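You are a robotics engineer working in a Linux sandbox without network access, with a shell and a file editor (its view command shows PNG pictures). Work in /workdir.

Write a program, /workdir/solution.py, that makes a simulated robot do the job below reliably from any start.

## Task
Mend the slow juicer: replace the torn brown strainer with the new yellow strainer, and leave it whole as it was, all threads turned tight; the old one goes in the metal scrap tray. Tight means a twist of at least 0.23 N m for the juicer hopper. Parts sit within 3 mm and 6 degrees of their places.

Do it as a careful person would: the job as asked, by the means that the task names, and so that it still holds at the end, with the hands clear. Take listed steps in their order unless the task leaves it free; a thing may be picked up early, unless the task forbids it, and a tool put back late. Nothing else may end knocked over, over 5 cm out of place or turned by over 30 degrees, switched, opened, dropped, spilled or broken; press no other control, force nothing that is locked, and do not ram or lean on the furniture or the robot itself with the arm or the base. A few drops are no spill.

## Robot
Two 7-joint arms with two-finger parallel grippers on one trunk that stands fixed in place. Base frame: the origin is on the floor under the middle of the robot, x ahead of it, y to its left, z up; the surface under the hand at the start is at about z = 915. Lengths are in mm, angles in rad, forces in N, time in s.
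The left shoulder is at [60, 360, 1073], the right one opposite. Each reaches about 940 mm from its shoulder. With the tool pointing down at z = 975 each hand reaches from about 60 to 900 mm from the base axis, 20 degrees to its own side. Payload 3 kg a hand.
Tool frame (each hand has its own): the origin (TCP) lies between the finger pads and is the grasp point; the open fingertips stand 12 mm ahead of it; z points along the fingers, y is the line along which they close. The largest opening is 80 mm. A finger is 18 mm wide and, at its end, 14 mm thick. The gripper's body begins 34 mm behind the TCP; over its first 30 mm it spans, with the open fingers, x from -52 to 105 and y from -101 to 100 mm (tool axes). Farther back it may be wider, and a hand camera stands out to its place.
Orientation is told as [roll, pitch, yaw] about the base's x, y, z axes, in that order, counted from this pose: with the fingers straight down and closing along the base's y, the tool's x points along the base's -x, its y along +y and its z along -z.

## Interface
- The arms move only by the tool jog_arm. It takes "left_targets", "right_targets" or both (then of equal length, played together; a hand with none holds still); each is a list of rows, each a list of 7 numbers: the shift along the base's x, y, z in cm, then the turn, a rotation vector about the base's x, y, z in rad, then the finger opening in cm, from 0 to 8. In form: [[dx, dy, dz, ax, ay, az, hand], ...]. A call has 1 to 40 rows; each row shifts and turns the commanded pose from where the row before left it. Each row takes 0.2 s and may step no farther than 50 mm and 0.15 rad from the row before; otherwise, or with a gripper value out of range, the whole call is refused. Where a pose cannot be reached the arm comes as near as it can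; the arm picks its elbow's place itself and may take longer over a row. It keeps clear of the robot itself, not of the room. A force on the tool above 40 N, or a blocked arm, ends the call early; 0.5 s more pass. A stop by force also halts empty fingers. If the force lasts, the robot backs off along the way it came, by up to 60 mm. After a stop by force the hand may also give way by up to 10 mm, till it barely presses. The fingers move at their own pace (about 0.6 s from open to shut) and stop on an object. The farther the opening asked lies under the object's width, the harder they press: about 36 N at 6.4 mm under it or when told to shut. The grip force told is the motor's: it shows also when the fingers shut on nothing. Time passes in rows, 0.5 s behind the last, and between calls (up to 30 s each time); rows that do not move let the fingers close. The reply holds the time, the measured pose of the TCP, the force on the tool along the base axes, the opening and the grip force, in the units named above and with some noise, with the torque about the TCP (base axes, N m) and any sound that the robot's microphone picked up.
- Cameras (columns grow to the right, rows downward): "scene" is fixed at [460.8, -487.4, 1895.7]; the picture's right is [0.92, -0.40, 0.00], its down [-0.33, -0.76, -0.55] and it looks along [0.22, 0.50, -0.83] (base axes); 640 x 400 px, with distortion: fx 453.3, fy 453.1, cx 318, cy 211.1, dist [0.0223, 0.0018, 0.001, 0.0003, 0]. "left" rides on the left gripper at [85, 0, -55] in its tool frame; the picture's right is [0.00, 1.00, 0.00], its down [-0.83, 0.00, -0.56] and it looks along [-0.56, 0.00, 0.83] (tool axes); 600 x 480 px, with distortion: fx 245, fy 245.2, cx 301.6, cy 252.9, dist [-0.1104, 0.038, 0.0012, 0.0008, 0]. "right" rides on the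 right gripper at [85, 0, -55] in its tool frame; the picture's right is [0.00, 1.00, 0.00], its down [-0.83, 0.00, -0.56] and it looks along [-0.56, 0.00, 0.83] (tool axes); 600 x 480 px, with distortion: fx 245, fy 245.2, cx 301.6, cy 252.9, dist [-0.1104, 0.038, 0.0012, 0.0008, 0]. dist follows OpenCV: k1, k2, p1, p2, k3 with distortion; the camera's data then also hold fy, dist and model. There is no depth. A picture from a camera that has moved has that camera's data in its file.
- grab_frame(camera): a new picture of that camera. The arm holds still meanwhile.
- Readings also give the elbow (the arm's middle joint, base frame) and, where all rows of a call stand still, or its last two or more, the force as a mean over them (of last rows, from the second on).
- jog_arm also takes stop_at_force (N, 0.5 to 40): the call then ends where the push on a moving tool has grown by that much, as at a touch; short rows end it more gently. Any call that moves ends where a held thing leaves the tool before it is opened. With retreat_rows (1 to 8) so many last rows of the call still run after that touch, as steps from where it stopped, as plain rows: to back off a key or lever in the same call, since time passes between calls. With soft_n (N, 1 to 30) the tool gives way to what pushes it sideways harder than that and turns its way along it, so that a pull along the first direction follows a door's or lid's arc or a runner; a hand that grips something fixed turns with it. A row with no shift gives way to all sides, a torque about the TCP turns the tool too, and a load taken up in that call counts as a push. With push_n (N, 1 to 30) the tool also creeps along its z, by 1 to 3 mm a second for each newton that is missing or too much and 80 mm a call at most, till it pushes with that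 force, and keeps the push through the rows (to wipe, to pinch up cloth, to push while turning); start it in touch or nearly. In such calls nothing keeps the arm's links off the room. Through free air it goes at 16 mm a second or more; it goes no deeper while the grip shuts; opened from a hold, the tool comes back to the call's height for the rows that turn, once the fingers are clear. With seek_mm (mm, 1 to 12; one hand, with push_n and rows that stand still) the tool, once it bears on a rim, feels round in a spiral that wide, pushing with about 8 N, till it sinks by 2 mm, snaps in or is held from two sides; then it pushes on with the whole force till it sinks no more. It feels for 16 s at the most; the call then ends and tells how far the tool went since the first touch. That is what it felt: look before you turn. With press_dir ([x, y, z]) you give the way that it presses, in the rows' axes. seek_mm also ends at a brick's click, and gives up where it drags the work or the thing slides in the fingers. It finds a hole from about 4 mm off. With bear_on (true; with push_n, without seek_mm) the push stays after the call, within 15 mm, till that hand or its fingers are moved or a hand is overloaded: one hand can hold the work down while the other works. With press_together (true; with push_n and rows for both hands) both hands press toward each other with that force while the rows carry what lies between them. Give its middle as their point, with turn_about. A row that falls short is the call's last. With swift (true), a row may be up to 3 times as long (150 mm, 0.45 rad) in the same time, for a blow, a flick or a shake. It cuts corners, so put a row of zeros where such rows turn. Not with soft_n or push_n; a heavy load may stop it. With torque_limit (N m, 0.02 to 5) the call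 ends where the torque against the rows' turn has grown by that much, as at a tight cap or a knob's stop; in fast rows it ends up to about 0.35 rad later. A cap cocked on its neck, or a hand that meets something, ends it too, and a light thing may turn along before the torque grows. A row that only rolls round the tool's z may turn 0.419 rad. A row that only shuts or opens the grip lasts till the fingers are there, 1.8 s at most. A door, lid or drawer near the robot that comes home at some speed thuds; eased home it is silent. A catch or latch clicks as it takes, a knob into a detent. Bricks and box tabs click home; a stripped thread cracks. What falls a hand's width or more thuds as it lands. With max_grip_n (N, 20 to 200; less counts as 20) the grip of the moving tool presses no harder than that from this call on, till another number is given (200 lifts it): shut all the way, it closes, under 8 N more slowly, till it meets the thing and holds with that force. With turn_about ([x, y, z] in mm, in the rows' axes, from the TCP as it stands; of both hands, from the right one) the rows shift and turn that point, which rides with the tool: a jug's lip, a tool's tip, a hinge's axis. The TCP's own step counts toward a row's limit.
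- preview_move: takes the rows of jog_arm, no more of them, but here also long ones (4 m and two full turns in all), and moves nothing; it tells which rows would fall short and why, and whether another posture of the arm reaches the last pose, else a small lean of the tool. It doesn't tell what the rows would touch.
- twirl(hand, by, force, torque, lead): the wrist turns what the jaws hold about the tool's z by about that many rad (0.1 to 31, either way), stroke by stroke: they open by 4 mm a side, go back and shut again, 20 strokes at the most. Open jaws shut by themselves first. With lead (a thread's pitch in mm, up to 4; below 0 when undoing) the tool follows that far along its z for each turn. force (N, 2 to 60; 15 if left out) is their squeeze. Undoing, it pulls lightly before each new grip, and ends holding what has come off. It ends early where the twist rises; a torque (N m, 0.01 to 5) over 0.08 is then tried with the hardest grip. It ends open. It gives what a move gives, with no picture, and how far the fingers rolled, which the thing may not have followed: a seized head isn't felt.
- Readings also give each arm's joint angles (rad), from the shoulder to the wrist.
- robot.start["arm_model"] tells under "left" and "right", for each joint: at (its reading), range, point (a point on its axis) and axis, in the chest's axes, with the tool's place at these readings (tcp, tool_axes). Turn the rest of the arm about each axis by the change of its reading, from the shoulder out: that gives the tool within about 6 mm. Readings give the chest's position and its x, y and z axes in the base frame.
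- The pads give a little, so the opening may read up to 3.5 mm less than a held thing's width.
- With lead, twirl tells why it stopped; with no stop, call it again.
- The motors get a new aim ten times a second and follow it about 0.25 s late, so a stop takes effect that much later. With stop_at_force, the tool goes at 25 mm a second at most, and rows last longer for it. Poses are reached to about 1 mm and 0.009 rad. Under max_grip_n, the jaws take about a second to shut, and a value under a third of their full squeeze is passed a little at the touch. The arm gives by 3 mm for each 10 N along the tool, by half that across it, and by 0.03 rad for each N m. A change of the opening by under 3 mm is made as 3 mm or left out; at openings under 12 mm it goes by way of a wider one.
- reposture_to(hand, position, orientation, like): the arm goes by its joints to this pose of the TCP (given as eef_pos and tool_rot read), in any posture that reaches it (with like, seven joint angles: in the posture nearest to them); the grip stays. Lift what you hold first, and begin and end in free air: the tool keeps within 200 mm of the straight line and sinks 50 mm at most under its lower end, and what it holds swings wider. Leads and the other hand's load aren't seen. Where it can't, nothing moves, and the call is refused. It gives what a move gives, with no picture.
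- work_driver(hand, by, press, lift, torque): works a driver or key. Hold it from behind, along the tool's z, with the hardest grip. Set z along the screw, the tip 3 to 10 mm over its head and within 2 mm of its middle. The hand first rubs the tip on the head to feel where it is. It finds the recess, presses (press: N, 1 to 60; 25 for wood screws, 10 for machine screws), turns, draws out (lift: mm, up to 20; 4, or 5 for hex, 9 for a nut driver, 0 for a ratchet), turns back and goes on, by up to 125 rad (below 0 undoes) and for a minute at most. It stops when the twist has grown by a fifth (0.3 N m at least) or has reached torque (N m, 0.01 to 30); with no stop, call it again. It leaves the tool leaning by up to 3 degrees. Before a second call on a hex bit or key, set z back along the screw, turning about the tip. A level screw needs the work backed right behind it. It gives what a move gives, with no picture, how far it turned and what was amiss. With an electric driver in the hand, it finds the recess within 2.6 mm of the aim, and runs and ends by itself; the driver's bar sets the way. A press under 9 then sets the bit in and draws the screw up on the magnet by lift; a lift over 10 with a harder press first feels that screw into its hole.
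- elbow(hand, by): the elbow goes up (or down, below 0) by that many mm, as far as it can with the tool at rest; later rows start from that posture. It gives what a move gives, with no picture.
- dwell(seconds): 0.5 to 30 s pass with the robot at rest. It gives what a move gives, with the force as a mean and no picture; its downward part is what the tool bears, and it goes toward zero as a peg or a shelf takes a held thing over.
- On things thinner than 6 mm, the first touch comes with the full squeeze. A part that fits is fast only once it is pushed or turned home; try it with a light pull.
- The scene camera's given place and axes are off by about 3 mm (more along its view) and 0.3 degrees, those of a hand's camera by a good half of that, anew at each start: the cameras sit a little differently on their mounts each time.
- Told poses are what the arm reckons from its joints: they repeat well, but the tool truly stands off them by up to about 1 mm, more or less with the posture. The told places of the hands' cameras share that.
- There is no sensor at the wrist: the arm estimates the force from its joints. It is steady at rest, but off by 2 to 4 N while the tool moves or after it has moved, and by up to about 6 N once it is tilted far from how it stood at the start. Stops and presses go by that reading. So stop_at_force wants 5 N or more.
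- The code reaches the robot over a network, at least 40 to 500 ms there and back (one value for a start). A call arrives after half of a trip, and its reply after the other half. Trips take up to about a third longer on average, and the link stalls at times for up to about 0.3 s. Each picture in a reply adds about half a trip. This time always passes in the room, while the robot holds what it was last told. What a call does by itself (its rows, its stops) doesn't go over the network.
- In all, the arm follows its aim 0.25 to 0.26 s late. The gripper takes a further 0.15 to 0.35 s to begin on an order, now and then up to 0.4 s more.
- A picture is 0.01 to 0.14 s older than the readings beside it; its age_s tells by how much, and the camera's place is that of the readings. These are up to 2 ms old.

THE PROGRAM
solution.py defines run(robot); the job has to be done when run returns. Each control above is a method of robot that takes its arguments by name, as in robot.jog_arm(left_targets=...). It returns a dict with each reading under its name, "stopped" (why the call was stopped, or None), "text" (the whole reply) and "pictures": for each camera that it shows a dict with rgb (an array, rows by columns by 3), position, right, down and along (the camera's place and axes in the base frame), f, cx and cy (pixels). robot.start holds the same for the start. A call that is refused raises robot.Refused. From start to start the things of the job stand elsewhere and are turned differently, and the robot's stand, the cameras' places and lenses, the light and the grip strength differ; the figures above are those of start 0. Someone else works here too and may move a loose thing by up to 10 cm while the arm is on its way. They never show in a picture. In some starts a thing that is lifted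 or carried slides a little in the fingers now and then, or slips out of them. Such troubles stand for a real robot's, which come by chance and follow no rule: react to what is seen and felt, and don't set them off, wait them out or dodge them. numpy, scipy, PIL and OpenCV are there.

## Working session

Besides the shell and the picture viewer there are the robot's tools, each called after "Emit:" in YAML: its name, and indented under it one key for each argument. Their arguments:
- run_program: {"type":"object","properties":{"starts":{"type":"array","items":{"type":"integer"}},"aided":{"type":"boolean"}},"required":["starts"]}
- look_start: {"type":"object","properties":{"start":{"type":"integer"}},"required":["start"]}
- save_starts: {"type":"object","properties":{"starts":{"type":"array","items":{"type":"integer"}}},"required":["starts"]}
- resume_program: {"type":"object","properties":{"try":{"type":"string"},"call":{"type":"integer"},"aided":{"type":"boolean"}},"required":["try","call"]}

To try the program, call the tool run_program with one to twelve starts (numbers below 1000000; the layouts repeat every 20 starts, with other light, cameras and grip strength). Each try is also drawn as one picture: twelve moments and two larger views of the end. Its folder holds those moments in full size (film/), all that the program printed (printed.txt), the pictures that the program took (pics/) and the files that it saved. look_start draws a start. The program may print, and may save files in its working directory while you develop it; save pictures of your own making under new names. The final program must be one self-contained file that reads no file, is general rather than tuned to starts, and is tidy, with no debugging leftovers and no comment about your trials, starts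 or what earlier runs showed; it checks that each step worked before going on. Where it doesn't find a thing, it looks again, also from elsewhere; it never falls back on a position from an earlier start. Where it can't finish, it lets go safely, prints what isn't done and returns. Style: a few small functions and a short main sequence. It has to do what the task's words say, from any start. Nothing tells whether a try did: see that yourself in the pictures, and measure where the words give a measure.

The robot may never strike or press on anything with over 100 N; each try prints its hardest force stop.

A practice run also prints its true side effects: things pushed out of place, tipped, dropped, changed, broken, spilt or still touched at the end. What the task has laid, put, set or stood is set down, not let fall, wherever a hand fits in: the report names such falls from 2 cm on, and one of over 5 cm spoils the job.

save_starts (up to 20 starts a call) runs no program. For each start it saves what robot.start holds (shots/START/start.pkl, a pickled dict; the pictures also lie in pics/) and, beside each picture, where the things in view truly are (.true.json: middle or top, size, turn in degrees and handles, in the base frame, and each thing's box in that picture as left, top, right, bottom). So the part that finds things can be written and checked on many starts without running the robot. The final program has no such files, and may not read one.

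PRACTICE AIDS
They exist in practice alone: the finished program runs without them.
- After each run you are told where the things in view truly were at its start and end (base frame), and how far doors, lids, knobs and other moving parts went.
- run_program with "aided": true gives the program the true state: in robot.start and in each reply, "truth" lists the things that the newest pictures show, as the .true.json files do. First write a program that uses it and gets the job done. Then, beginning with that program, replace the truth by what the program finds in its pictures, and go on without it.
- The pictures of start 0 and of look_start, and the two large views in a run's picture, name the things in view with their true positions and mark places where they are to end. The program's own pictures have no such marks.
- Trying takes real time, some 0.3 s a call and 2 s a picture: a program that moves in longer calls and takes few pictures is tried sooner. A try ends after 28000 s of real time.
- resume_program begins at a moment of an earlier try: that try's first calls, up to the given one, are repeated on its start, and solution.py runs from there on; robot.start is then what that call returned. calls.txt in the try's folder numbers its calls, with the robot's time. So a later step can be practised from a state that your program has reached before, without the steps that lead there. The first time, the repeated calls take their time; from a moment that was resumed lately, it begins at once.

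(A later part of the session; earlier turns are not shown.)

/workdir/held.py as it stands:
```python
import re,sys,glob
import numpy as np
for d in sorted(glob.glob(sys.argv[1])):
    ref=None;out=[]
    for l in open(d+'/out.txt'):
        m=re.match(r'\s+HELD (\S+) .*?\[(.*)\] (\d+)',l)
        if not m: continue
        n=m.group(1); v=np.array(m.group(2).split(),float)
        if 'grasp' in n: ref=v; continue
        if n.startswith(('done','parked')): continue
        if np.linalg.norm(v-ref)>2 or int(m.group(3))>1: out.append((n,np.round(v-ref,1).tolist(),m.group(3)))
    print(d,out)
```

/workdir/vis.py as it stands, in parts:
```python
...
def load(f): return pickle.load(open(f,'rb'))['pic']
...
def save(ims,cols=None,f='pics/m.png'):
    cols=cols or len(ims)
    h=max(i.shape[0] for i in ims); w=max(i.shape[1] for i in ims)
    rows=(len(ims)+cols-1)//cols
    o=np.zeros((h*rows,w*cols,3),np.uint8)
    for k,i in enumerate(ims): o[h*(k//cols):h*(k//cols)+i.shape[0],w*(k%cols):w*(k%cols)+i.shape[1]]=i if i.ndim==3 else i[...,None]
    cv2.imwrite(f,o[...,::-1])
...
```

Emit:
run_program:
  starts: [20,24,26,30,31,34,35,38]
  aided: true

```text
start 20: the program ran to its end; ended at 269 s after 221 calls; force stops 0; side effects: none; picture: runs/012_start20/film.png
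truly, at the start (base frame, mm): slow juicer middle [605.0, 88.0, 1017.0], turned -73.0 degrees; new yellow strainer middle [564.0, 348.0, 960.0], turned -91.0 degrees; juicer pusher middle [605.0, 89.0, 1180.0], turned -73.0 degrees; juicer hopper middle [605.0, 89.0, 1152.0], turned -73.0 degrees; torn brown strainer middle [605.0, 89.0, 1082.0], turned -73.0 degrees; scrap tray top [569.0, -218.0, 919.0], turned -122.0 degrees
truly, at the end (base frame, mm): slow juicer middle [605.0, 90.0, 1017.0], turned -80.0 degrees; new yellow strainer middle [605.0, 90.0, 1082.0], turned -124.0 degrees; juicer pusher middle [605.0, 90.0, 1180.0], turned -72.0 degrees; juicer hopper middle [605.0, 91.0, 1152.0], turned -50.0 degrees; torn brown strainer middle [583.0, -219.0, 955.0], turned -85.0 degrees; scrap tray top [569.0, -219.0, 919.0], turned -122.0 degrees; metal scrap tray middle [569.0, -219.0, 929.0], turned -122.0 degrees; small white board middle [564.0, 348.0, 919.0], turned -91.0 degrees
truly, parts that move: hand coffee mill crank turns from 0 (shut) to 360 (open) degrees: 0 at the start, 0 to 0 on the way, 0 at the end; salad spinner lid turns from 0 (shut) to 100 (open) degrees: -0 at the start, -0 to -0 on the way, -0 at the end; hand coffee mill grounds drawer slides from 0 (shut) to 75 (open) mm: 0 at the start, 0 to 0 on the way, 0 at the end; salad spinner basket turns from 0 (shut) to 90 (open) degrees: 0 at the start, 0 to 0 on the way, 0 at the end; salad spinner crank turns from 0 (shut) to 360 (open) degrees: -0 at the start, -0 to -0 on the way, -0 at the end

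start 24: the program ran to its end; ended at 281 s after 218 calls; force stops 0; side effects: none; picture: runs/012_start24/film.png
truly, at the start (base frame, mm): slow juicer middle [514.0, 123.0, 1017.0], turned -70.0 degrees; new yellow strainer middle [514.0, 419.0, 960.0], turned 93.0 degrees; juicer pusher middle [514.0, 124.0, 1180.0], turned -70.0 degrees; juicer hopper middle [514.0, 124.0, 1152.0], turned -70.0 degrees; torn brown strainer middle [514.0, 124.0, 1082.0], turned -70.0 degrees; scrap tray top [513.0, -166.0, 919.0], turned -100.0 degrees; metal scrap tray middle [513.0, -166.0, 929.0], turned -100.0 degrees
truly, at the end (base frame, mm): slow juicer middle [515.0, 122.0, 1017.0], turned -75.0 degrees; new yellow strainer middle [514.0, 122.0, 1082.0], turned 54.0 degrees; juicer pusher middle [515.0, 124.0, 1180.0], turned -71.0 degrees; juicer hopper middle [514.0, 123.0, 1152.0], turned -45.0 degrees; torn brown strainer middle [516.0, -173.0, 955.0], turned -94.0 degrees; scrap tray top [513.0, -166.0, 919.0], turned -100.0 degrees; small white board middle [542.0, 362.0, 919.0], turned -93.0 degrees; metal scrap tray middle [513.0, -166.0, 929.0], turned -100.0 degrees
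truly, parts that move: salad spinner lid turns from 0 (shut) to 100 (open) degrees: -0 at the start, -0 to -0 on the way, -0 at the end; hand coffee mill crank turns from 0 (shut) to 360 (open) degrees: 0 at the start, 0 to 0 on the way, 0 at the end; salad spinner basket turns from 0 (shut) to 90 (open) degrees: 0 at the start, 0 to 0 on the way, 0 at the end; hand coffee mill grounds drawer slides from 0 (shut) to 75 (open) mm: 0 at the start, 0 to 0 on the way, 0 at the end; salad spinner crank turns from 0 (shut) to 360 (open) degrees: -0 at the start, -0 to -0 on the way, -0 at the end

start 26: the program ran to its end; ended at 295 s after 222 calls; force stops 0; side effects: none; picture: runs/012_start26/film.png
truly, at the start (base frame, mm): slow juicer middle [571.0, 69.0, 1017.0], turned -86.0 degrees; new yellow strainer middle [564.0, 298.0, 960.0], turned -22.0 degrees; juicer pusher middle [570.0, 70.0, 1180.0], turned -86.0 degrees; juicer hopper middle [570.0, 70.0, 1152.0], turned -86.0 degrees; torn brown strainer middle [570.0, 70.0, 1082.0], turned -86.0 degrees; scrap tray top [553.0, -182.0, 919.0], turned -113.0 degrees
truly, at the end (base frame, mm): slow juicer middle [570.0, 69.0, 1017.0], turned -90.0 degrees; new yellow strainer middle [570.0, 70.0, 1082.0], turned -49.0 degrees; juicer pusher middle [570.0, 70.0, 1180.0], turned -90.0 degrees; juicer hopper middle [570.0, 70.0, 1152.0], turned -60.0 degrees; torn brown strainer middle [553.0, -182.0, 955.0], turned -105.0 degrees; scrap tray top [553.0, -182.0, 919.0], turned -113.0 degrees; small white board middle [566.0, 337.0, 919.0], turned -56.0 degrees; metal scrap tray middle [553.0, -182.0, 929.0], turned -113.0 degrees
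truly, parts that move: hand coffee mill crank turns from 0 (shut) to 360 (open) degrees: 0 at the start, 0 to 0 on the way, 0 at the end; salad spinner lid turns from 0 (shut) to 100 (open) degrees: -0 at the start, -0 to -0 on the way, -0 at the end; hand coffee mill grounds drawer slides from 0 (shut) to 75 (open) mm: 0 at the start, 0 to 0 on the way, 0 at the end; salad spinner basket turns from 0 (shut) to 90 (open) degrees: 0 at the start, 0 to 0 on the way, 0 at the end; salad spinner crank turns from 0 (shut) to 360 (open) degrees: -0 at the start, -0 to -0 on the way, -0 at the end

start 30: the program ran to its end; ended at 245 s after 187 calls; force stops 0; side effects: none; picture: runs/012_start30/film.png
truly, at the start (base frame, mm): slow juicer middle [616.0, 63.0, 1017.0], turned -95.0 degrees; new yellow strainer middle [633.0, 348.0, 960.0], turned 28.0 degrees; juicer pusher middle [616.0, 65.0, 1180.0], turned -95.0 degrees; juicer hopper middle [616.0, 65.0, 1152.0], turned -95.0 degrees; torn brown strainer middle [616.0, 65.0, 1082.0], turned -95.0 degrees; scrap tray top [541.0, -207.0, 919.0], turned -88.0 degrees
truly, at the end (base frame, mm): slow juicer middle [616.0, 63.0, 1017.0], turned -95.0 degrees; new yellow strainer middle [616.0, 65.0, 1082.0], turned 1.0 degrees; juicer auger middle [616.0, 64.0, 1092.0], turned -100.0 degrees; juicer pusher middle [774.0, 521.0, 955.0], turned -55.0 degrees; juicer hopper middle [798.0, 382.0, 957.0], turned 12.0 degrees; torn brown strainer middle [534.0, -202.0, 955.0], turned -98.0 degrees; scrap tray top [541.0, -207.0, 919.0], turned -88.0 degrees; small white board middle [609.0, 325.0, 919.0], turned -83.0 degrees; salad spinner lid middle [1078.0, 430.0, 1063.0], turned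 to -0.0 degrees (shut 0.0, open 100.0); lid middle [765.0, 660.0, 971.0], turned -90.0 degrees; salad spinner basket middle [1080.0, 430.0, 978.0], turned to 0.0 degrees (shut 0.0, open 90.0); salad spinner middle [1080.0, 422.0, 985.0], turned -90.0 degrees; snap lid tub middle [765.0, 660.0, 944.0], turned -90.0 degrees; salad spinner crank middle [1080.0, 275.0, 983.0], turned to -0.0 degrees (shut 0.0, open 360.0); orange t-shirt middle [573.0, 569.0, 947.0], its own corners (two of the hem, then the upper outer ends) [[494.0, 565.0, 916.0], [566.0, 573.0, 916.0], [622.0, 471.0, 916.0], [518.0, 646.0, 916.0]], the middle of its top edge [657.0, 546.0, 920.0], 20% lying open; metal scrap tray middle [541.0, -207.0, 929.0], turned -88.0 degrees
truly, parts that move: hand coffee mill crank turns from 0 (shut) to 360 (open) degrees: 0 at the start, 0 to 0 on the way, 0 at the end; salad spinner lid turns from 0 (shut) to 100 (open) degrees: -0 at the start, -0 to -0 on the way, -0 at the end; hand coffee mill grounds drawer slides from 0 (shut) to 75 (open) mm: 0 at the start, 0 to 0 on the way, 0 at the end; salad spinner basket turns from 0 (shut) to 90 (open) degrees: 0 at the start, 0 to 0 on the way, 0 at the end; salad spinner crank turns from 0 (shut) to 360 (open) degrees: -0 at the start, -0 to -0 on the way, -0 at the end

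start 31: the program ran to its end; ended at 267 s after 220 calls; force stops 0; side effects: none; picture: runs/012_start31/film.png
truly, at the start (base frame, mm): slow juicer middle [558.0, 74.0, 1017.0], turned -89.0 degrees; new yellow strainer middle [552.0, 347.0, 960.0], turned 43.0 degrees; juicer pusher middle [558.0, 75.0, 1180.0], turned -89.0 degrees; juicer hopper middle [558.0, 75.0, 1152.0], turned -89.0 degrees; torn brown strainer middle [558.0, 75.0, 1082.0], turned -89.0 degrees; scrap tray top [593.0, -181.0, 919.0], turned -100.0 degrees; metal scrap tray middle [593.0, -181.0, 929.0], turned -100.0 degrees
truly, at the end (base frame, mm): slow juicer middle [558.0, 74.0, 1017.0], turned -95.0 degrees; new yellow strainer middle [558.0, 76.0, 1082.0], turned 8.0 degrees; juicer pusher middle [558.0, 75.0, 1180.0], turned -90.0 degrees; juicer hopper middle [558.0, 75.0, 1152.0], turned -65.0 degrees; torn brown strainer middle [595.0, -180.0, 955.0], turned -111.0 degrees; scrap tray top [594.0, -181.0, 919.0], turned -100.0 degrees; small white board middle [568.0, 295.0, 919.0], turned -77.0 degrees; metal scrap tray middle [594.0, -181.0, 929.0], turned -100.0 degrees
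truly, parts that move: hand coffee mill crank turns from 0 (shut) to 360 (open) degrees: 0 at the start, 0 to 0 on the way, 0 at the end; salad spinner lid turns from 0 (shut) to 100 (open) degrees: -0 at the start, -0 to -0 on the way, -0 at the end; hand coffee mill grounds drawer slides from 0 (shut) to 75 (open) mm: 0 at the start, 0 to 0 on the way, 0 at the end; salad spinner basket turns from 0 (shut) to 90 (open) degrees: 0 at the start, 0 to 0 on the way, 0 at the end; salad spinner crank turns from 0 (shut) to 360 (open) degrees: -0 at the start, -0 to -0 on the way, -0 at the end

start 34: the program ran to its end; ended at 336 s after 218 calls; force stops 0; side effects: none; picture: runs/012_start34/film.png
truly, at the start (base frame, mm): slow juicer middle [601.0, 96.0, 1017.0], turned -82.0 degrees; new yellow strainer middle [587.0, 399.0, 960.0], turned 153.0 degrees; juicer pusher middle [601.0, 97.0, 1180.0], turned -82.0 degrees; juicer hopper middle [601.0, 97.0, 1152.0], turned -82.0 degrees; torn brown strainer middle [601.0, 97.0, 1082.0], turned -82.0 degrees; scrap tray top [566.0, -234.0, 919.0], turned -62.0 degrees
truly, at the end (base frame, mm): slow juicer middle [601.0, 96.0, 1017.0], turned -86.0 degrees; new yellow strainer middle [601.0, 98.0, 1082.0], turned 119.0 degrees; juicer pusher middle [602.0, 97.0, 1180.0], turned -83.0 degrees; juicer hopper middle [601.0, 98.0, 1152.0], turned -55.0 degrees; torn brown strainer middle [572.0, -227.0, 955.0], turned -120.0 degrees; scrap tray top [566.0, -234.0, 919.0], turned -62.0 degrees; small white board middle [633.0, 365.0, 919.0], turned -90.0 degrees; metal scrap tray middle [566.0, -234.0, 929.0], turned -62.0 degrees; orange t-shirt middle [573.0, 569.0, 947.0],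 its own corners (two of the hem, then the upper outer ends) [[494.0, 565.0, 916.0], [566.0, 573.0, 916.0], [622.0, 471.0, 916.0], [518.0, 646.0, 916.0]], the middle of its top edge [657.0, 546.0, 920.0], 20% lying open
truly, parts that move: hand coffee mill crank turns from 0 (shut) to 360 (open) degrees: 0 at the start, 0 to 0 on the way, 0 at the end; salad spinner lid turns from 0 (shut) to 100 (open) degrees: -0 at the start, -0 to -0 on the way, -0 at the end; hand coffee mill grounds drawer slides from 0 (shut) to 75 (open) mm: 0 at the start, 0 to 0 on the way, 0 at the end; salad spinner basket turns from 0 (shut) to 90 (open) degrees: 0 at the start, 0 to 0 on the way, 0 at the end; salad spinner crank turns from 0 (shut) to 360 (open) degrees: -0 at the start, -0 to -0 on the way, -0 at the end

start 35: the program ran to its end; ended at 275 s after 220 calls; force stops 0; side effects: none; picture: runs/012_start35/film.png
truly, at the start (base frame, mm): slow juicer middle [596.0, 59.0, 1017.0], turned -68.0 degrees; new yellow strainer middle [571.0, 365.0, 960.0], turned 73.0 degrees; juicer pusher middle [596.0, 60.0, 1180.0], turned -68.0 degrees; juicer hopper middle [596.0, 60.0, 1152.0], turned -68.0 degrees; torn brown strainer middle [596.0, 60.0, 1082.0], turned -68.0 degrees; scrap tray top [562.0, -226.0, 919.0], turned -111.0 degrees; metal scrap tray middle [562.0, -226.0, 929.0], turned -111.0 degrees
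truly, at the end (base frame, mm): slow juicer middle [596.0, 58.0, 1017.0], turned -74.0 degrees; new yellow strainer middle [596.0, 59.0, 1082.0], turned 38.0 degrees; juicer pusher middle [596.0, 60.0, 1180.0], turned -68.0 degrees; juicer hopper middle [596.0, 59.0, 1152.0], turned -45.0 degrees; torn brown strainer middle [562.0, -226.0, 955.0], turned -91.0 degrees; scrap tray top [562.0, -226.0, 919.0], turned -111.0 degrees; metal scrap tray middle [562.0, -226.0, 929.0], turned -111.0 degrees; small white board middle [605.0, 318.0, 919.0], turned -62.0 degrees
truly, parts that move: hand coffee mill crank turns from 0 (shut) to 360 (open) degrees: 0 at the start, 0 to 0 on the way, 0 at the end; salad spinner lid turns from 0 (shut) to 100 (open) degrees: -0 at the start, -0 to -0 on the way, -0 at the end; hand coffee mill grounds drawer slides from 0 (shut) to 75 (open) mm: 0 at the start, 0 to 0 on the way, 0 at the end; salad spinner basket turns from 0 (shut) to 90 (open) degrees: 0 at the start, 0 to 0 on the way, 0 at the end; salad spinner crank turns from 0 (shut) to 360 (open) degrees: -0 at the start, -0 to -0 on the way, -0 at the end

start 38: the program ran to its end; ended at 173 s after 126 calls; force stops 0; side effects: none; picture: runs/012_start38/film.png
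truly, at the start (base frame, mm): slow juicer middle [545.0, 109.0, 1017.0], turned -98.0 degrees; new yellow strainer middle [563.0, 317.0, 960.0], turned 59.0 degrees; juicer pusher middle [545.0, 110.0, 1180.0], turned -98.0 degrees; juicer hopper middle [545.0, 110.0, 1152.0], turned -98.0 degrees; scrap tray top [499.0, -180.0, 919.0], turned -87.0 degrees; metal scrap tray middle [499.0, -180.0, 929.0], turned -87.0 degrees
truly, at the end (base frame, mm): slow juicer middle [545.0, 109.0, 1017.0], turned -98.0 degrees; new yellow strainer middle [563.0, 317.0, 960.0], turned 59.0 degrees; juicer auger middle [791.0, 249.0, 951.0], turned -79.0 degrees; juicer pusher middle [775.0, 520.0, 955.0], turned -58.0 degrees; juicer hopper middle [794.0, 385.0, 957.0], turned 6.0 degrees; torn brown strainer middle [499.0, -180.0, 955.0], turned -119.0 degrees; scrap tray top [499.0, -180.0, 919.0], turned -87.0 degrees; small white board middle [524.0, 351.0, 919.0], turned -66.0 degrees; orange t-shirt middle [523.0, 619.0, 947.0], its own corners (two of the hem, then the upper outer ends) [[444.0, 615.0, 916.0], [516.0, 623.0, 916.0], [572.0, 521.0, 916.0], [468.0, 696.0, 916.0]], the middle of its top edge [607.0, 596.0, 920.0], 20% lying open; metal scrap tray middle [499.0, -180.0, 929.0], turned -87.0 degrees; lid middle [715.0, 710.0, 971.0], turned -90.0 degrees; snap lid tub middle [715.0, 710.0, 944.0], turned -90.0 degrees
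truly, parts that move: salad spinner lid turns from 0 (shut) to 100 (open) degrees: -0 at the start, -0 to -0 on the way, -0 at the end; hand coffee mill crank turns from 0 (shut) to 360 (open) degrees: 0 at the start, 0 to 0 on the way, 0 at the end; salad spinner basket turns from 0 (shut) to 90 (open) degrees: 0 at the start, 0 to 0 on the way, 0 at the end; hand coffee mill grounds drawer slides from 0 (shut) to 75 (open) mm: 0 at the start, 0 to 0 on the way, 0 at the end; salad spinner crank turns from 0 (shut) to 360 (open) degrees: -0 at the start, -0 to -0 on the way, -0 at the end
```

```bash
cd /workdir; for d in runs/012*; do echo == $d; grep -E "MOVED|LOST|SHORT|>>|Error|its limit" $d/out.txt | cut -c1-200; done; python3 held.py 'runs/012*'
```

```text
== runs/012_start20
   MOVED done_hopper new yellow strainer [605.0, 88.0, 1082.0] -> [ 605.   91. 1082.] 0
== runs/012_start24
== runs/012_start26
== runs/012_start30
   MOVED near_auger juicer auger [791.0, 249.0, 951.0] -> [884. 285. 951.] 0
LOST juicer hopper
== runs/012_start31
== runs/012_start34
== runs/012_start35
== runs/012_start38
LOST new yellow strainer
runs/012_start20 [('over_pusher', [1.1, 0.1, 3.4], '0')]
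runs/012_start24 []
runs/012_start26 [('inover_auger', [0.6, -0.1, 3.5], '0'), ('inlow_auger', [0.7, -0.4, 3.6], '0'), ('seat_auger', [0.3, 0.2, 3.4], '0')]
runs/012_start30 [('lost', [-0.9, -2.9, 110.8], '0'), ('lost', [-0.9, -2.9, 110.8], '0'), ('lost', [-0.9, -2.9, 110.8], '0')]
runs/012_start31 []
runs/012_start34 [('lift1_brown', [0.0, 0.1, 0.0], '2'), ('lift2_brown', [-0.2, 0.7, 0.5], '2'), ('gate_brown', [-0.1, 0.3, 1.0], '2'), ('over_brown', [0.5, 1.2, 0.0], '2')]
runs/012_start35 []
runs/012_start38 [('over_auger', [0.3, -0.6, 2.4], '0'), ('up1_yellow', [-0.9, 0.2, 18.8], '0'), ('lost', [-0.9, 0.2, 18.8], '0'), ('lost', [-0.9, 0.2, 18.8], '0'), ('lost', [-0.9, 0.2, 18.8], '0')]
```

```bash
cd /workdir && ls && cat aided.py && cat vis.py
```

```text
aided.py
held.py
lib.py
maps.py
mont.py
pics
runs
shots
solution.py
start0
summ.py
vis.py
import numpy as np, cv2, pickle
from scipy.spatial.transform import Rotation as Rot
R0 = np.diag([-1.0, 1.0, -1.0])
UP=np.array([0,0,1.])
def rot_of(rpy): return Rot.from_euler('xyz', rpy).as_matrix() @ R0
def tool(yaw=0,lean=0): return Rot.from_euler('yz',[-lean,yaw]).as_matrix()@R0
LOG=[]; TR={}
import builtins
OUT=open('out.txt','w')
def print(*a): builtins.print(*a,file=OUT,flush=True)
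SH={'left':np.array([60,360.]),'right':np.array([60,-360.])}
class Arm:
    def __init__(s, robot, side):
        s.r, s.side = robot, side
        s.last = robot.start
        s.sync(); s.grip = 8.0; s.held=None
    def jog(s, rows, **kw):
        for i in range(0, len(rows), 40):
            s.last = s.r.jog_arm(**{s.side+'_targets': [[float(v) for v in r] for r in rows[i:i+40]]}, **kw)
            if s.last['stopped']: break
        s.sync(); print(s.brief())
        extra=[l for l in s.last['text'].split('\n') if not l.startswith(('time','left','right','chest','stopped','stops so'))]
        if extra: print('   >>',extra)
        for t in s.last['truth']:
            if t['name']==s.held: print('      h',np.round(s.R.T@(np.array(t['centre'])-s.p),1),t['tilt'],t['yaw'])
        return s.last
    def go(s, p=None, R=None, grip=None, step=35, turn=0.14, still=0, **kw):
        p = s.p if p is None else np.asarray(p, float)
        R = s.R if R is None else R
        if grip is not None: s.grip = grip
        d = p-s.p; w = Rot.from_matrix(R @ s.R.T).as_rotvec()
        n = max(1, int(np.ceil(max(np.linalg.norm(d)/step, np.linalg.norm(w)/turn))))
        r=s.jog([[*(d/n/10), *(w/n), s.grip]]*n + [[0,0,0,0,0,0,s.grip]]*still, **kw)
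        if not r['stopped'] and np.linalg.norm(p-s.p)>4: print('SHORT',p,s.p)
        return r
    def fine(s,p,R,**kw):
        s.go(p,R,**kw)
        for i in range(2):
            if np.linalg.norm(s.p-p)<0.5: break
            s.go(p,R)
    def by(s, d, **kw): return s.go(s.p+np.array(d,float), **kw)
    def hand(s, w, **kw):
        s.grip=w
        r=s.jog([[0,0,0,0,0,0,w]]*2, **kw)
        if r['stopped']: r=s.jog([[0,0,0,0,0,0,w]]*2, **kw)
        return r
    def sync(s):
        s.p = np.array(s.last[s.side+'_eef_pos'], float); s.R = rot_of(s.last[s.side+'_tool_rot'])
    def brief(s):
        L=s.last; a=s.side
        return f"{a[0]} t={L['time']} p={L[a+'_eef_pos']} r={L[a+'_tool_rot']} F={L[a+'_wrist_force']} Tz={L[a+'_ft_torque'][2]} w={L[a+'_width']} g={L[a+'_grasp_force']} stop={L['stopped'] and L['stopped'][:110]}"
    def look(s, name, cam=None):
        cam=cam or s.side
        r = s.r.grab_frame(camera=cam)
        pic = dict(r['pictures'][cam]); pic['png']=cv2.imencode('.png',pic.pop('rgb'))[1]
        LOG.append(dict(name=name,pic=pic,truth=r['truth'],p=s.p,R=s.R,time=s.last['time'],width=s.last[s.side+'_width']))
        for t in r['truth']:
            n=t['name']
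            if not any(w in n for w in ('juicer','strainer','tray','board')): continue
            if 'centre' not in t: continue
            c=np.array(t['centre'])
            if n==s.held: print('   HELD',name,n,np.round(s.R.T@(c-s.p),1),t['tilt'],t['yaw'])
            elif n in TR and np.linalg.norm(c-TR[n]['centre'])>2.5: print('   MOVED',name,n,TR[n]['centre'],'->',c,t.get('tilt'))
            TR[n]=t
    def bearing(s,p):
        d=np.array(p[:2])-SH[s.side]; return np.arctan2(d[1],d[0])
    def gate(s,c,z):
        d=np.array(c[:2])-SH[s.side]; r=np.linalg.norm(d); a=s.bearing(c)+(190/r if s.side=='left' else -190/r)
        r=min(r,680)
        return np.array([*(SH[s.side]+r*np.array([np.cos(a),np.sin(a)])),z])
def C(n): return np.array(TR[n]['centre'])
class Fail(Exception): pass
def check(A,w):
    if abs(A.last[A.side+'_width']-w)>3.5:
        A.look('lost'); A.r.dwell(seconds=2); A.look('lost'); A.look('lost','scene'); raise Fail('LOST '+A.held)
SPEC={'juicer pusher':(1215.5,1281,0,5,24.5,0.2),'juicer hopper':(1178,1212,0,8,54,0),'juicer auger':(1122,1198,0,4.5,17.3,0),
      'torn brown strainer':(1119,1203,7,4.5,63.5,0.1),'new yellow strainer':(1119,1203,7,4.5,63.5,0)}
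MID={'juicer pusher':1180,'juicer hopper':1152.5,'juicer auger':1092,'torn brown strainer':1082,'new yellow strainer':1082}
FOOT={'juicer pusher':1140,'juicer hopper':1110,'juicer auger':1056,'torn brown strainer':1046,'new yellow strainer':1046}
def remove(A,n,spot,zt=915):
    zg,zc,shut,opn,w,lean=SPEC[n]; k=n.split()[1]
    c=C('juicer hopper')[:2] if k in('pusher','hopper') else AX[0]
    R=tool(A.bearing(c),lean)
    A.go(A.gate(c,zc),R,grip=opn)
    A.go([*c,zc-20 if k!='hopper' else 1230],R,still=1); A.look('above_'+k)
    if k=='hopper': R=tool(A.bearing(c)-1.3); A.go(R=R)
    A.fine([*c,zg+26+(k=='hopper')*10],R)
    A.by([0,0,zg-A.p[2]],step=5,stop_at_force=10)
    A.hand(shut,max_grip_n=200); A.held=n; A.look('grasp_'+k)
    if k=='hopper':
        A.go(A.p+[0,0,2.6],Rot.from_rotvec([0,0,1.8]).as_matrix()@A.R,turn=0.1)
    A.by([0,0,12],step=4,stop_at_force=15); A.look('lift1_'+k); check(A,w)
    A.go([*c,zc],step=20); A.look('lift2_'+k); check(A,w)
    A.go(A.gate(c,zc),tool(A.bearing(spot),lean)); A.look('gate_'+k); check(A,w)
    z=zg-FOOT[n]+zt
    if k=='brown': spot=C('metal scrap tray')[:2] if 'metal scrap tray' in TR else spot
    A.go([*spot,z+110]); A.look('over_'+k); check(A,w)
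    if k=='brown' and 'metal scrap tray' in TR: spot=C('metal scrap tray')[:2]
    A.go([*spot,z+15]); check(A,w)
    A.by([0,0,-25],step=3,stop_at_force=7); pass
    A.hand(opn); A.by([0,0,70],still=1); A.look('parked_'+k); A.held=None
    A.by([0,0,50])
def install(A,n):
    zg,zc,shut,opn,w,lean=SPEC[n]; k=n.split()[1]
    s=C(n); R=tool(A.bearing(s),lean); dz=zg-MID[n]
    back=-40*np.array([np.cos(A.bearing(s)),np.sin(A.bearing(s)),0])
    A.go(s+back+[0,0,170],R,grip=opn,still=1); A.look('find_'+k); s=C(n)
    if k=='yellow':
        A.go(s+[0,0,110],tool(A.bearing(s)-0.9),still=1); A.look('find2_'+k); s=C(n)
        A.go(s+[0,0,110],tool(A.bearing(s)+0.9),still=1); A.look('find3_'+k); s=C(n)
    for i in range(4):
        while lean<0.5 and np.hypot(np.linalg.norm(s[:2]-SH[A.side])-207*np.sin(lean)-88*np.cos(lean), s[2]+dz+110+207*np.cos(lean)-88*np.sin(lean)-1073)>708: lean+=0.05
        R=tool(A.bearing(s),lean)
        A.go(s+[0,0,dz+50],R,still=1); A.look('near_'+k)
        moved=np.linalg.norm(C(n)-s)>2; s=C(n)
        if not moved: break
    A.fine(s+[0,0,dz+26],R)
    A.by([0,0,-26],step=5,stop_at_force=10)
    A.hand(shut,max_grip_n=200); A.held=n; A.look('regrasp_'+k)
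    A.by([0,0,20],step=10); A.look('up1_'+k); check(A,w)
    A.by([0,0,90]); check(A,w)
    c=AX[0]
    R=tool(A.bearing(c)+(0.8 if k=='hopper' else 0),lean)
    A.go(A.gate(c,zc),R); A.look('ingate_'+k); check(A,w)
    A.fine([*c,zc],R); A.look('inover_'+k); check(A,w)
    off=A.p-C(n); c=C('slow juicer')[:2]+AX[1]
    if np.linalg.norm(off[:2])>1.5: c=c+off[:2]
    if k in('auger','yellow'): A.fine([*c,zg+32],R); A.look('inlow_'+k)
    A.by([0,0,zg-6-A.p[2]],step=3,stop_at_force=7); A.look('seat_'+k)
    if k=='hopper':
        A.go(A.p-[0,0,2.2],Rot.from_rotvec([0,0,-1.3]).as_matrix()@A.R,turn=0.1,still=3)
        for i in range(5):
            A.go(A.p,Rot.from_rotvec([0,0,-0.08]).as_matrix()@A.R,still=3); print('   base yaw',[t['yaw'] for t in A.last['truth'] if t['name']=='slow juicer'])
    A.hand(opn); A.go([*c,zc-20 if k!='hopper' else 1230],still=1); A.look('done_'+k); A.held=None
    A.go(A.gate(c,zc),tool(A.bearing(c),lean))
AX=[0,0]
def run(robot):
    try: main(robot)
    except Fail as e: print(e)
    finally: pickle.dump(LOG,open('log.pkl','wb'))
    print('END')
def main(robot):
    L, Rr = Arm(robot,'left'), Arm(robot,'right')
    for t in robot.start['truth']: TR[t['name']]=t
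    Rr.go([520,-330,1280],tool(0),still=1); Rr.look('survey_r')
    L.go([640,380,1270],tool(0,-0.0),still=1); L.look('survey_l')
    c=C('juicer hopper')[:2]; b=L.bearing(c); q=c-25*np.array([np.cos(b),np.sin(b)])
    for i,a in enumerate((1.4,0,-1.4)):
        L.go([*q,1255],tool(b+a),still=1); L.look('cal%d'%i)
    AX[0]=C('juicer hopper')[:2]; AX[1]=AX[0]-C('slow juicer')[:2]
    remove(L,'juicer pusher',np.array([775,520.]))
    remove(L,'juicer hopper',np.array([795,385.]))
    remove(L,'juicer auger',np.array([790,250.]))
    L.go([560,400,1200],tool(0))
    remove(Rr,'torn brown strainer',np.array(TR['scrap tray']['top'][:2]),919)
    Rr.go([520,-330,1280],tool(0))
    c=AX[0]; L.go(L.gate(c,1200),tool(b)); L.go([*c,1170],still=1); L.look('empty'); L.go(L.gate(c,1200))
    if TR['new yellow strainer']['tilt']>3:
        s=C('new yellow strainer'); A=L; k='yellow'; back=-40*np.array([np.cos(A.bearing(s)),np.sin(A.bearing(s)),0])
        A.go(s+back+[0,0,170],tool(A.bearing(s)),still=1); A.look('find_'+k); s=C('new yellow strainer')
        A.go(s+[0,0,110],tool(A.bearing(s)-0.9),still=1); A.look('find2_'+k)
        A.go(s+[0,0,110],tool(A.bearing(s)+0.9),still=1); A.look('find3_'+k)
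        A.go(s+[0,0,200],tool(0))
    else: install(L,'new yellow strainer')
    install(L,'juicer auger'); install(L,'juicer hopper'); install(L,'juicer pusher')
import numpy as np, cv2, pickle
def K_of(p): return np.array([[p['f'],0,p['cx']],[0,p['fy'],p['cy']],[0,0,1]])
def axes(p): return np.array([p['right'],p['down'],p['along']],float)
def project(p,X):
    X=np.asarray(X,float); q=(X-p['position'])@axes(p).T
    z=np.maximum(q[...,2],1e-3); x=q[...,0]/z; y=q[...,1]/z
    k1,k2,p1,p2,k3=p['dist']; r2=x*x+y*y
    g=1+r2*(k1+r2*(k2+r2*k3))
    u=x*g+2*p1*x*y+p2*(r2+2*x*x); v=y*g+p1*(r2+2*y*y)+2*p2*x*y
    return np.stack([p['f']*u+p['cx'],p['fy']*v+p['cy']],-1)
def rays(p,uv):
    n=cv2.undistortPointsIter(np.asarray(uv,float).reshape(-1,1,2),K_of(p),np.asarray(p['dist'],float),None,None,(3,30,1e-8)).reshape(-1,2)
    d=np.c_[n,np.ones(len(n))]@axes(p); return d/np.linalg.norm(d,axis=1,keepdims=True)
def sample(p,X):
    uv=project(p,X).astype(np.float32)
    return cv2.remap(p['rgb'],uv[...,0],uv[...,1],cv2.INTER_CUBIC)
def plane(p,c,z,half,res):
    g=np.arange(-half,half,res)
    X,Y=np.meshgrid(c[0]-g,c[1]-g,indexing='ij')
    return sample(p,np.stack([X,Y,np.full_like(X,z)],-1))
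def vplane(p,c,half,z0,z1,res):
    d=np.array(c[:2])-p['position'][:2]; d/=np.linalg.norm(d); s=np.array([d[1],-d[0]])
    Z,S=np.meshgrid(np.arange(z1,z0,-res),np.arange(-half,half,res),indexing='ij')
    return sample(p,np.stack([c[0]+s[0]*S,c[1]+s[1]*S,Z],-1))
def load(f): return pickle.load(open(f,'rb'))['pic']
def gamma(im,g=0.6): return (255*(im/255.)**g).astype(np.uint8)
def save(ims,cols=None,f='pics/m.png'):
    cols=cols or len(ims)
    h=max(i.shape[0] for i in ims); w=max(i.shape[1] for i in ims)
    rows=(len(ims)+cols-1)//cols
    o=np.zeros((h*rows,w*cols,3),np.uint8)
    for k,i in enumerate(ims): o[h*(k//cols):h*(k//cols)+i.shape[0],w*(k%cols):w*(k%cols)+i.shape[1]]=i if i.ndim==3 else i[...,None]
    cv2.imwrite(f,o[...,::-1])
def ticks(im,half,res):
    im=im.copy(); c=int(half/res)
    for r in range(-half,half+1,10):
        k=c+int(r/res)
        cv2.line(im,(k,c-(12 if r%50==0 else 5)),(k,c+(12 if r%50==0 else 5)),(0,255,0),1); cv2.line(im,(c-(12 if r%50==0 else 5),k),(c+(12 if r%50==0 else 5),k),(0,255,0),1)
    return im
def vticks(im,half,z0,z1,res):
    im=im.copy()
    for z in range(int(z0//10*10+10),int(z1),10):
        k=int((z1-z)/res); cv2.putText(im,str(z),(2,k+4),0,0.4,(0,255,0))
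        for r in range(-half//10*10+10,half,10): cv2.circle(im,(int((r+half)/res),k),2 if r==0 else 1,(0,255,0),-1)
    return im
```

```bash
cd /workdir && ls runs runs/012_start30 && tail -30 runs/012_start30/out.txt | cut -c1-400; echo ------; tail -20 runs/012_start38/out.txt | cut -c1-400
```

```text
runs:
002_start0
003_start0
004_start0
005_start0
006_start0
007_start0
008_start0
009_start3
009_start4
009_start5
009_start7
010_start3
010_start7
011_start1
011_start12
011_start17
011_start2
011_start25
011_start8
012_start20
012_start24
012_start26
012_start30
012_start31
012_start34
012_start35
012_start38

runs/012_start30:
calls.txt
film
film.png
log.pkl
out.txt
pics
printed.txt
solution.py
l t=215.6 p=[616.4, 65.5, 1153.2] r=[0.002, -0.351, -0.483] F=[-1.8, 0.5, -2.1] Tz=0.09 w=17.2 g=25.7 stop=None
      h [10.5 -0.7 28.3] 0 -100.0
   HELD inlow_auger juicer auger [10.5 -0.7 28.3] 0 -100.0
l t=219.4 p=[616.4, 65.1, 1123.0] r=[0.003, -0.351, -0.485] F=[-1.0, -0.2, -2.1] Tz=0.2 w=17.2 g=26.1 stop=stopped in row 13 (left hand): the force on the tool changed by as much as was asked; the commanded pose now l
      h [10.9 -0.4 29. ] 1 -100.0
   HELD seat_auger juicer auger [10.9 -0.4 29. ] 1 -100.0
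l t=221.2 p=[616.4, 65.1, 1123.0] r=[0.003, -0.351, -0.485] F=[-1.3, 0.2, -2.0] Tz=0.19 w=45.2 g=0.2 stop=None
      h [10.5 -1.2 29.2] 0 -100.0
l t=222.5 p=[615.0, 65.7, 1178.3] r=[0.002, -0.351, -0.485] F=[-2.5, -0.4, -2.1] Tz=0.08 w=45.2 g=0.1 stop=None
      h [28.1 -1.2 81.6] 0 -100.0
   HELD done_auger juicer auger [28.1 -1.2 81.6] 0 -100.0
l t=225.5 p=[679.3, 242.2, 1197.9] r=[0.0, -0.349, -0.489] F=[-1.6, -0.7, -1.8] Tz=0.1 w=45.2 g=0.1 stop=None
l t=228.3 p=[756.4, 385.6, 1127.3] r=[0.0, -0.002, 0.033] F=[-0.7, 0.5, -1.2] Tz=-0.11 w=80.0 g=0.0 stop=None
l t=230.3 p=[795.7, 385.1, 1032.0] r=[0.0, 0.003, 0.033] F=[-1.8, 0.6, -1.2] Tz=0.0 w=80.0 g=0.0 stop=None
l t=232.3 p=[795.5, 384.4, 1008.9] r=[0.0, 0.003, 0.033] F=[0.0, 0.1, -1.4] Tz=-0.18 w=80.0 g=0.0 stop=None
l t=233.2 p=[795.9, 385.4, 1007.8] r=[0.0, 0.003, 0.033] F=[-0.3, -0.6, -1.9] Tz=-0.11 w=80.0 g=0.1 stop=None
l t=234.1 p=[796.0, 385.2, 1009.0] r=[-0.005, -0.003, 0.033] F=[-1.1, -0.1, -2.2] Tz=-0.16 w=80.0 g=0.1 stop=None
l t=236.0 p=[796.6, 385.0, 983.0] r=[-0.005, -0.003, 0.033] F=[-0.9, 0.6, -0.8] Tz=0.04 w=80.0 g=0.2 stop=None
l t=238.2 p=[795.8, 384.7, 983.3] r=[0.0, -0.007, 0.035] F=[-2.0, 0.1, -1.4] Tz=0.01 w=53.6 g=25.9 stop=None
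   HELD regrasp_hopper juicer hopper [-0.   0.3 25.3] 0 10.0
l t=239.7 p=[795.8, 384.9, 1002.9] r=[0.0, -0.007, 0.035] F=[-0.5, 0.8, -2.9] Tz=-0.19 w=53.6 g=25.8 stop=None
      h [-0.   0.1 25.9] 0 10.0
   HELD up1_hopper juicer hopper [-0.   0.1 25.9] 0 10.0
l t=241.5 p=[796.2, 384.8, 1093.1] r=[-0.002, -0.006, 0.035] F=[-2.3, 2.4, -1.1] Tz=-0.15 w=0.0 g=0.0 stop=stopped in row 3 (left hand): the held thing left the tool; the commanded pose is now the measured one
      h [ -0.9  -2.6 136.1] 0 12.0
   HELD lost juicer hopper [ -0.9  -2.6 136.1] 0 12.0
   HELD lost juicer hopper [ -0.9  -2.6 136.1] 0 12.0
   HELD lost juicer hopper [ -0.9  -2.6 136.1] 0 12.0
LOST juicer hopper
END
------
l t=145.9 p=[544.2, 110.0, 1170.0] r=[0.003, 0.005, -0.475] F=[0.1, 0.1, -1.2] Tz=0.08 w=45.3 g=0.1 stop=None
l t=148.9 p=[602.5, 289.4, 1200.0] r=[0.002, 0.004, -0.477] F=[0.5, -0.5, -1.1] Tz=0.16 w=45.3 g=0.0 stop=None
l t=151.4 p=[522.9, 321.4, 1129.7] r=[0.002, -0.003, -0.086] F=[0.4, 1.4, 0.1] Tz=0.16 w=45.3 g=0.0 stop=None
l t=154.1 p=[562.3, 317.7, 1070.4] r=[0.004, 0.0, -0.985] F=[0.2, 0.8, -0.9] Tz=0.1 w=45.3 g=0.1 stop=None
l t=157.9 p=[564.2, 316.8, 1070.1] r=[-0.004, -0.002, 0.817] F=[-0.6, 0.4, 1.2] Tz=0.13 w=45.3 g=0.1 stop=None
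l t=160.6 p=[562.8, 316.5, 1046.5] r=[-0.002, 0.004, -0.089] F=[-0.6, 1.1, -1.8] Tz=0.27 w=45.3 g=0.0 stop=None
l t=161.8 p=[563.1, 316.6, 1023.7] r=[-0.002, 0.004, -0.088] F=[1.4, 1.0, -0.2] Tz=0.05 w=45.3 g=0.1 stop=None
l t=162.8 p=[563.0, 317.6, 1023.1] r=[0.005, -0.007, -0.087] F=[-0.1, 1.7, -0.4] Tz=0.11 w=45.3 g=0.1 stop=None
l t=163.7 p=[563.2, 316.7, 1023.1] r=[-0.001, 0.004, -0.077] F=[1.3, -0.1, -0.5] Tz=0.18 w=45.3 g=0.2 stop=None
l t=165.4 p=[563.7, 317.0, 1012.4] r=[-0.019, -0.003, -0.08] F=[0.0, 2.0, -1.1] Tz=0.22 w=45.3 g=0.0 stop=stopped in row 5 (left hand): the force on the tool changed by as much as was asked; the commanded pose now li
l t=167.0 p=[563.2, 317.5, 1012.9] r=[-0.012, 0.0, -0.079] F=[2.3, 3.1, 3.0] Tz=0.17 w=70.2 g=0.1 stop=None
   HELD regrasp_yellow new yellow strainer [ 0.2  0.1 52.9] 0 59.0
l t=168.6 p=[562.4, 316.7, 1031.7] r=[0.0, 0.002, -0.08] F=[-2.8, -0.6, -0.9] Tz=0.02 w=70.2 g=0.1 stop=None
      h [-0.7  0.3 71.7] 0 59.0
   HELD up1_yellow new yellow strainer [-0.7  0.3 71.7] 0 59.0
   HELD lost new yellow strainer [-0.7  0.3 71.7] 0 59.0
   HELD lost new yellow strainer [-0.7  0.3 71.7] 0 59.0
   HELD lost new yellow strainer [-0.7  0.3 71.7] 0 59.0
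LOST new yellow strainer
END
```

```bash
cd /workdir && cat lib.py mont.py && cat > L.py <<'E'
import pickle, glob, cv2, numpy as np
from vis import *
RUNS=sorted(glob.glob('runs/01[012]_start*'))
def log(run):
    out={}
    for e in pickle.load(open(run+'/log.pkl','rb')):
        e['pic']['rgb']=cv2.imdecode(e['pic']['png'],1)
        for k in ('position','right','down','along'): e['pic'][k]=np.array(e['pic'][k],float)
        e['T']={t['name']:t for t in e['truth']}
        out[e['name']]=e
    return out
E
python3 -c "
from L import *
ims=[]
for r in ['runs/012_start38','runs/011_start12']:
    g=log(r)
    ims+=[g[k]['pic']['rgb'] for k in ('survey_r','survey_l','cal1')]
save(ims,3)
"
```

```text
import numpy as np, cv2, pickle
from scipy.spatial.transform import Rotation as Rot
R0 = np.diag([-1.0, 1.0, -1.0])
def rot_of(rpy): return Rot.from_euler('xyz', rpy).as_matrix() @ R0
def Rz(a): return Rot.from_rotvec([0,0,a]).as_matrix()
def Ry(a): return Rot.from_rotvec([0,a,0]).as_matrix()
def Rx(a): return Rot.from_rotvec([a,0,0]).as_matrix()
def TT(r,name):
    for t in r['truth']:
        if t['name']==name: return t
def show(r):
    for t in r['truth']:
        if 'juicer' in t['name'] or 'strainer' in t['name'] or 'auger' in t['name']: print('    ',{k:v for k,v in t.items() if k!='box'})
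class Arm:
    def __init__(s, robot, side):
        s.r, s.side = robot, side
        s.last = robot.start
        s.sync()
        s.grip = 8.0
    def rows(s, p, R, step=45, turn=0.14):
        d = np.asarray(p, float)-s.p
        w = Rot.from_matrix(R @ s.R.T).as_rotvec()
        n = max(1, int(np.ceil(max(np.linalg.norm(d)/step, np.linalg.norm(w)/turn))))
        return [[*(d/n/10), *(w/n), s.grip] for _ in range(n)]
    def jog(s, rows, **kw):
        for i in range(0, len(rows), 40):
            s.last = s.r.jog_arm(**{s.side+'_targets': [[float(v) for v in r] for r in rows[i:i+40]]}, **kw)
            if s.last['stopped']: break
        s.sync(); print(s.brief())
        extra=[l for l in s.last['text'].split('\n') if not l.startswith(('time','left','right','chest'))]
        if extra: print('   >>',extra)
        return s.last
    def go(s, p=None, R=None, grip=None, step=45, turn=0.14, still=0, **kw):
        p = s.p if p is None else np.asarray(p, float)
        R = s.R if R is None else R
        if grip is not None: s.grip = grip
        return s.jog(s.rows(p, R, step, turn) + [[0,0,0,0,0,0,s.grip]]*still, **kw)
    def by(s, d, **kw): return s.go(s.p+np.array(d,float), **kw)
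    def hand(s, w, **kw):
        s.grip=w
        return s.jog([[0,0,0,0,0,0,w]]*3, **kw)
    def call(s, name, **kw):
        s.last=getattr(s.r,name)(**kw); s.sync(); print(name, kw, s.brief())
        extra=[l for l in s.last['text'].split('\n') if not l.startswith(('time','left','right','chest'))]
        if extra: print('   >>',extra)
        return s.last
    def sync(s):
        s.p = np.array(s.last[s.side+'_eef_pos'], float); s.R = rot_of(s.last[s.side+'_tool_rot'])
    def brief(s):
        L=s.last; a=s.side
        return f"{a[0]} t={L['time']} p={L[a+'_eef_pos']} r={L[a+'_tool_rot']} F={L[a+'_wrist_force']} T={L[a+'_ft_torque']} w={L[a+'_width']} g={L[a+'_grasp_force']} j7={L[a+'_joint angles'][6]} stop={L['stopped']}"
    def look(s, name=None, cam=None):
        cam=cam or s.side
        r = s.r.grab_frame(camera=cam)
        pic = r['pictures'][cam]
        s.seen=r
        if name: pickle.dump({'pic':pic,'truth':r.get('truth'),'p':r.get(s.side+'_eef_pos'),'rot':r.get(s.side+'_tool_rot')}, open(name+'.pkl','wb'))
        return pic
import sys,pickle,glob
from PIL import Image
# mont.py dir scale cols names...
d=sys.argv[1]; sc=float(sys.argv[2]); cols=int(sys.argv[3]); names=sys.argv[4:]
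W,H=int(600*sc),int(480*sc)
im=Image.new('RGB',(W*cols,H*((len(names)+cols-1)//cols)))
for i,n in enumerate(names):
    a=pickle.load(open(f'{d}/{n}.pkl','rb'))['pic']['rgb']
    p=Image.fromarray(a)
    if a.shape[1]==600: p=p.rotate(180)
    im.paste(p.resize((W,int(W*a.shape[0]/a.shape[1])),Image.LANCZOS),(W*(i%cols),H*(i//cols)))
im.save('pics/m.png')
```

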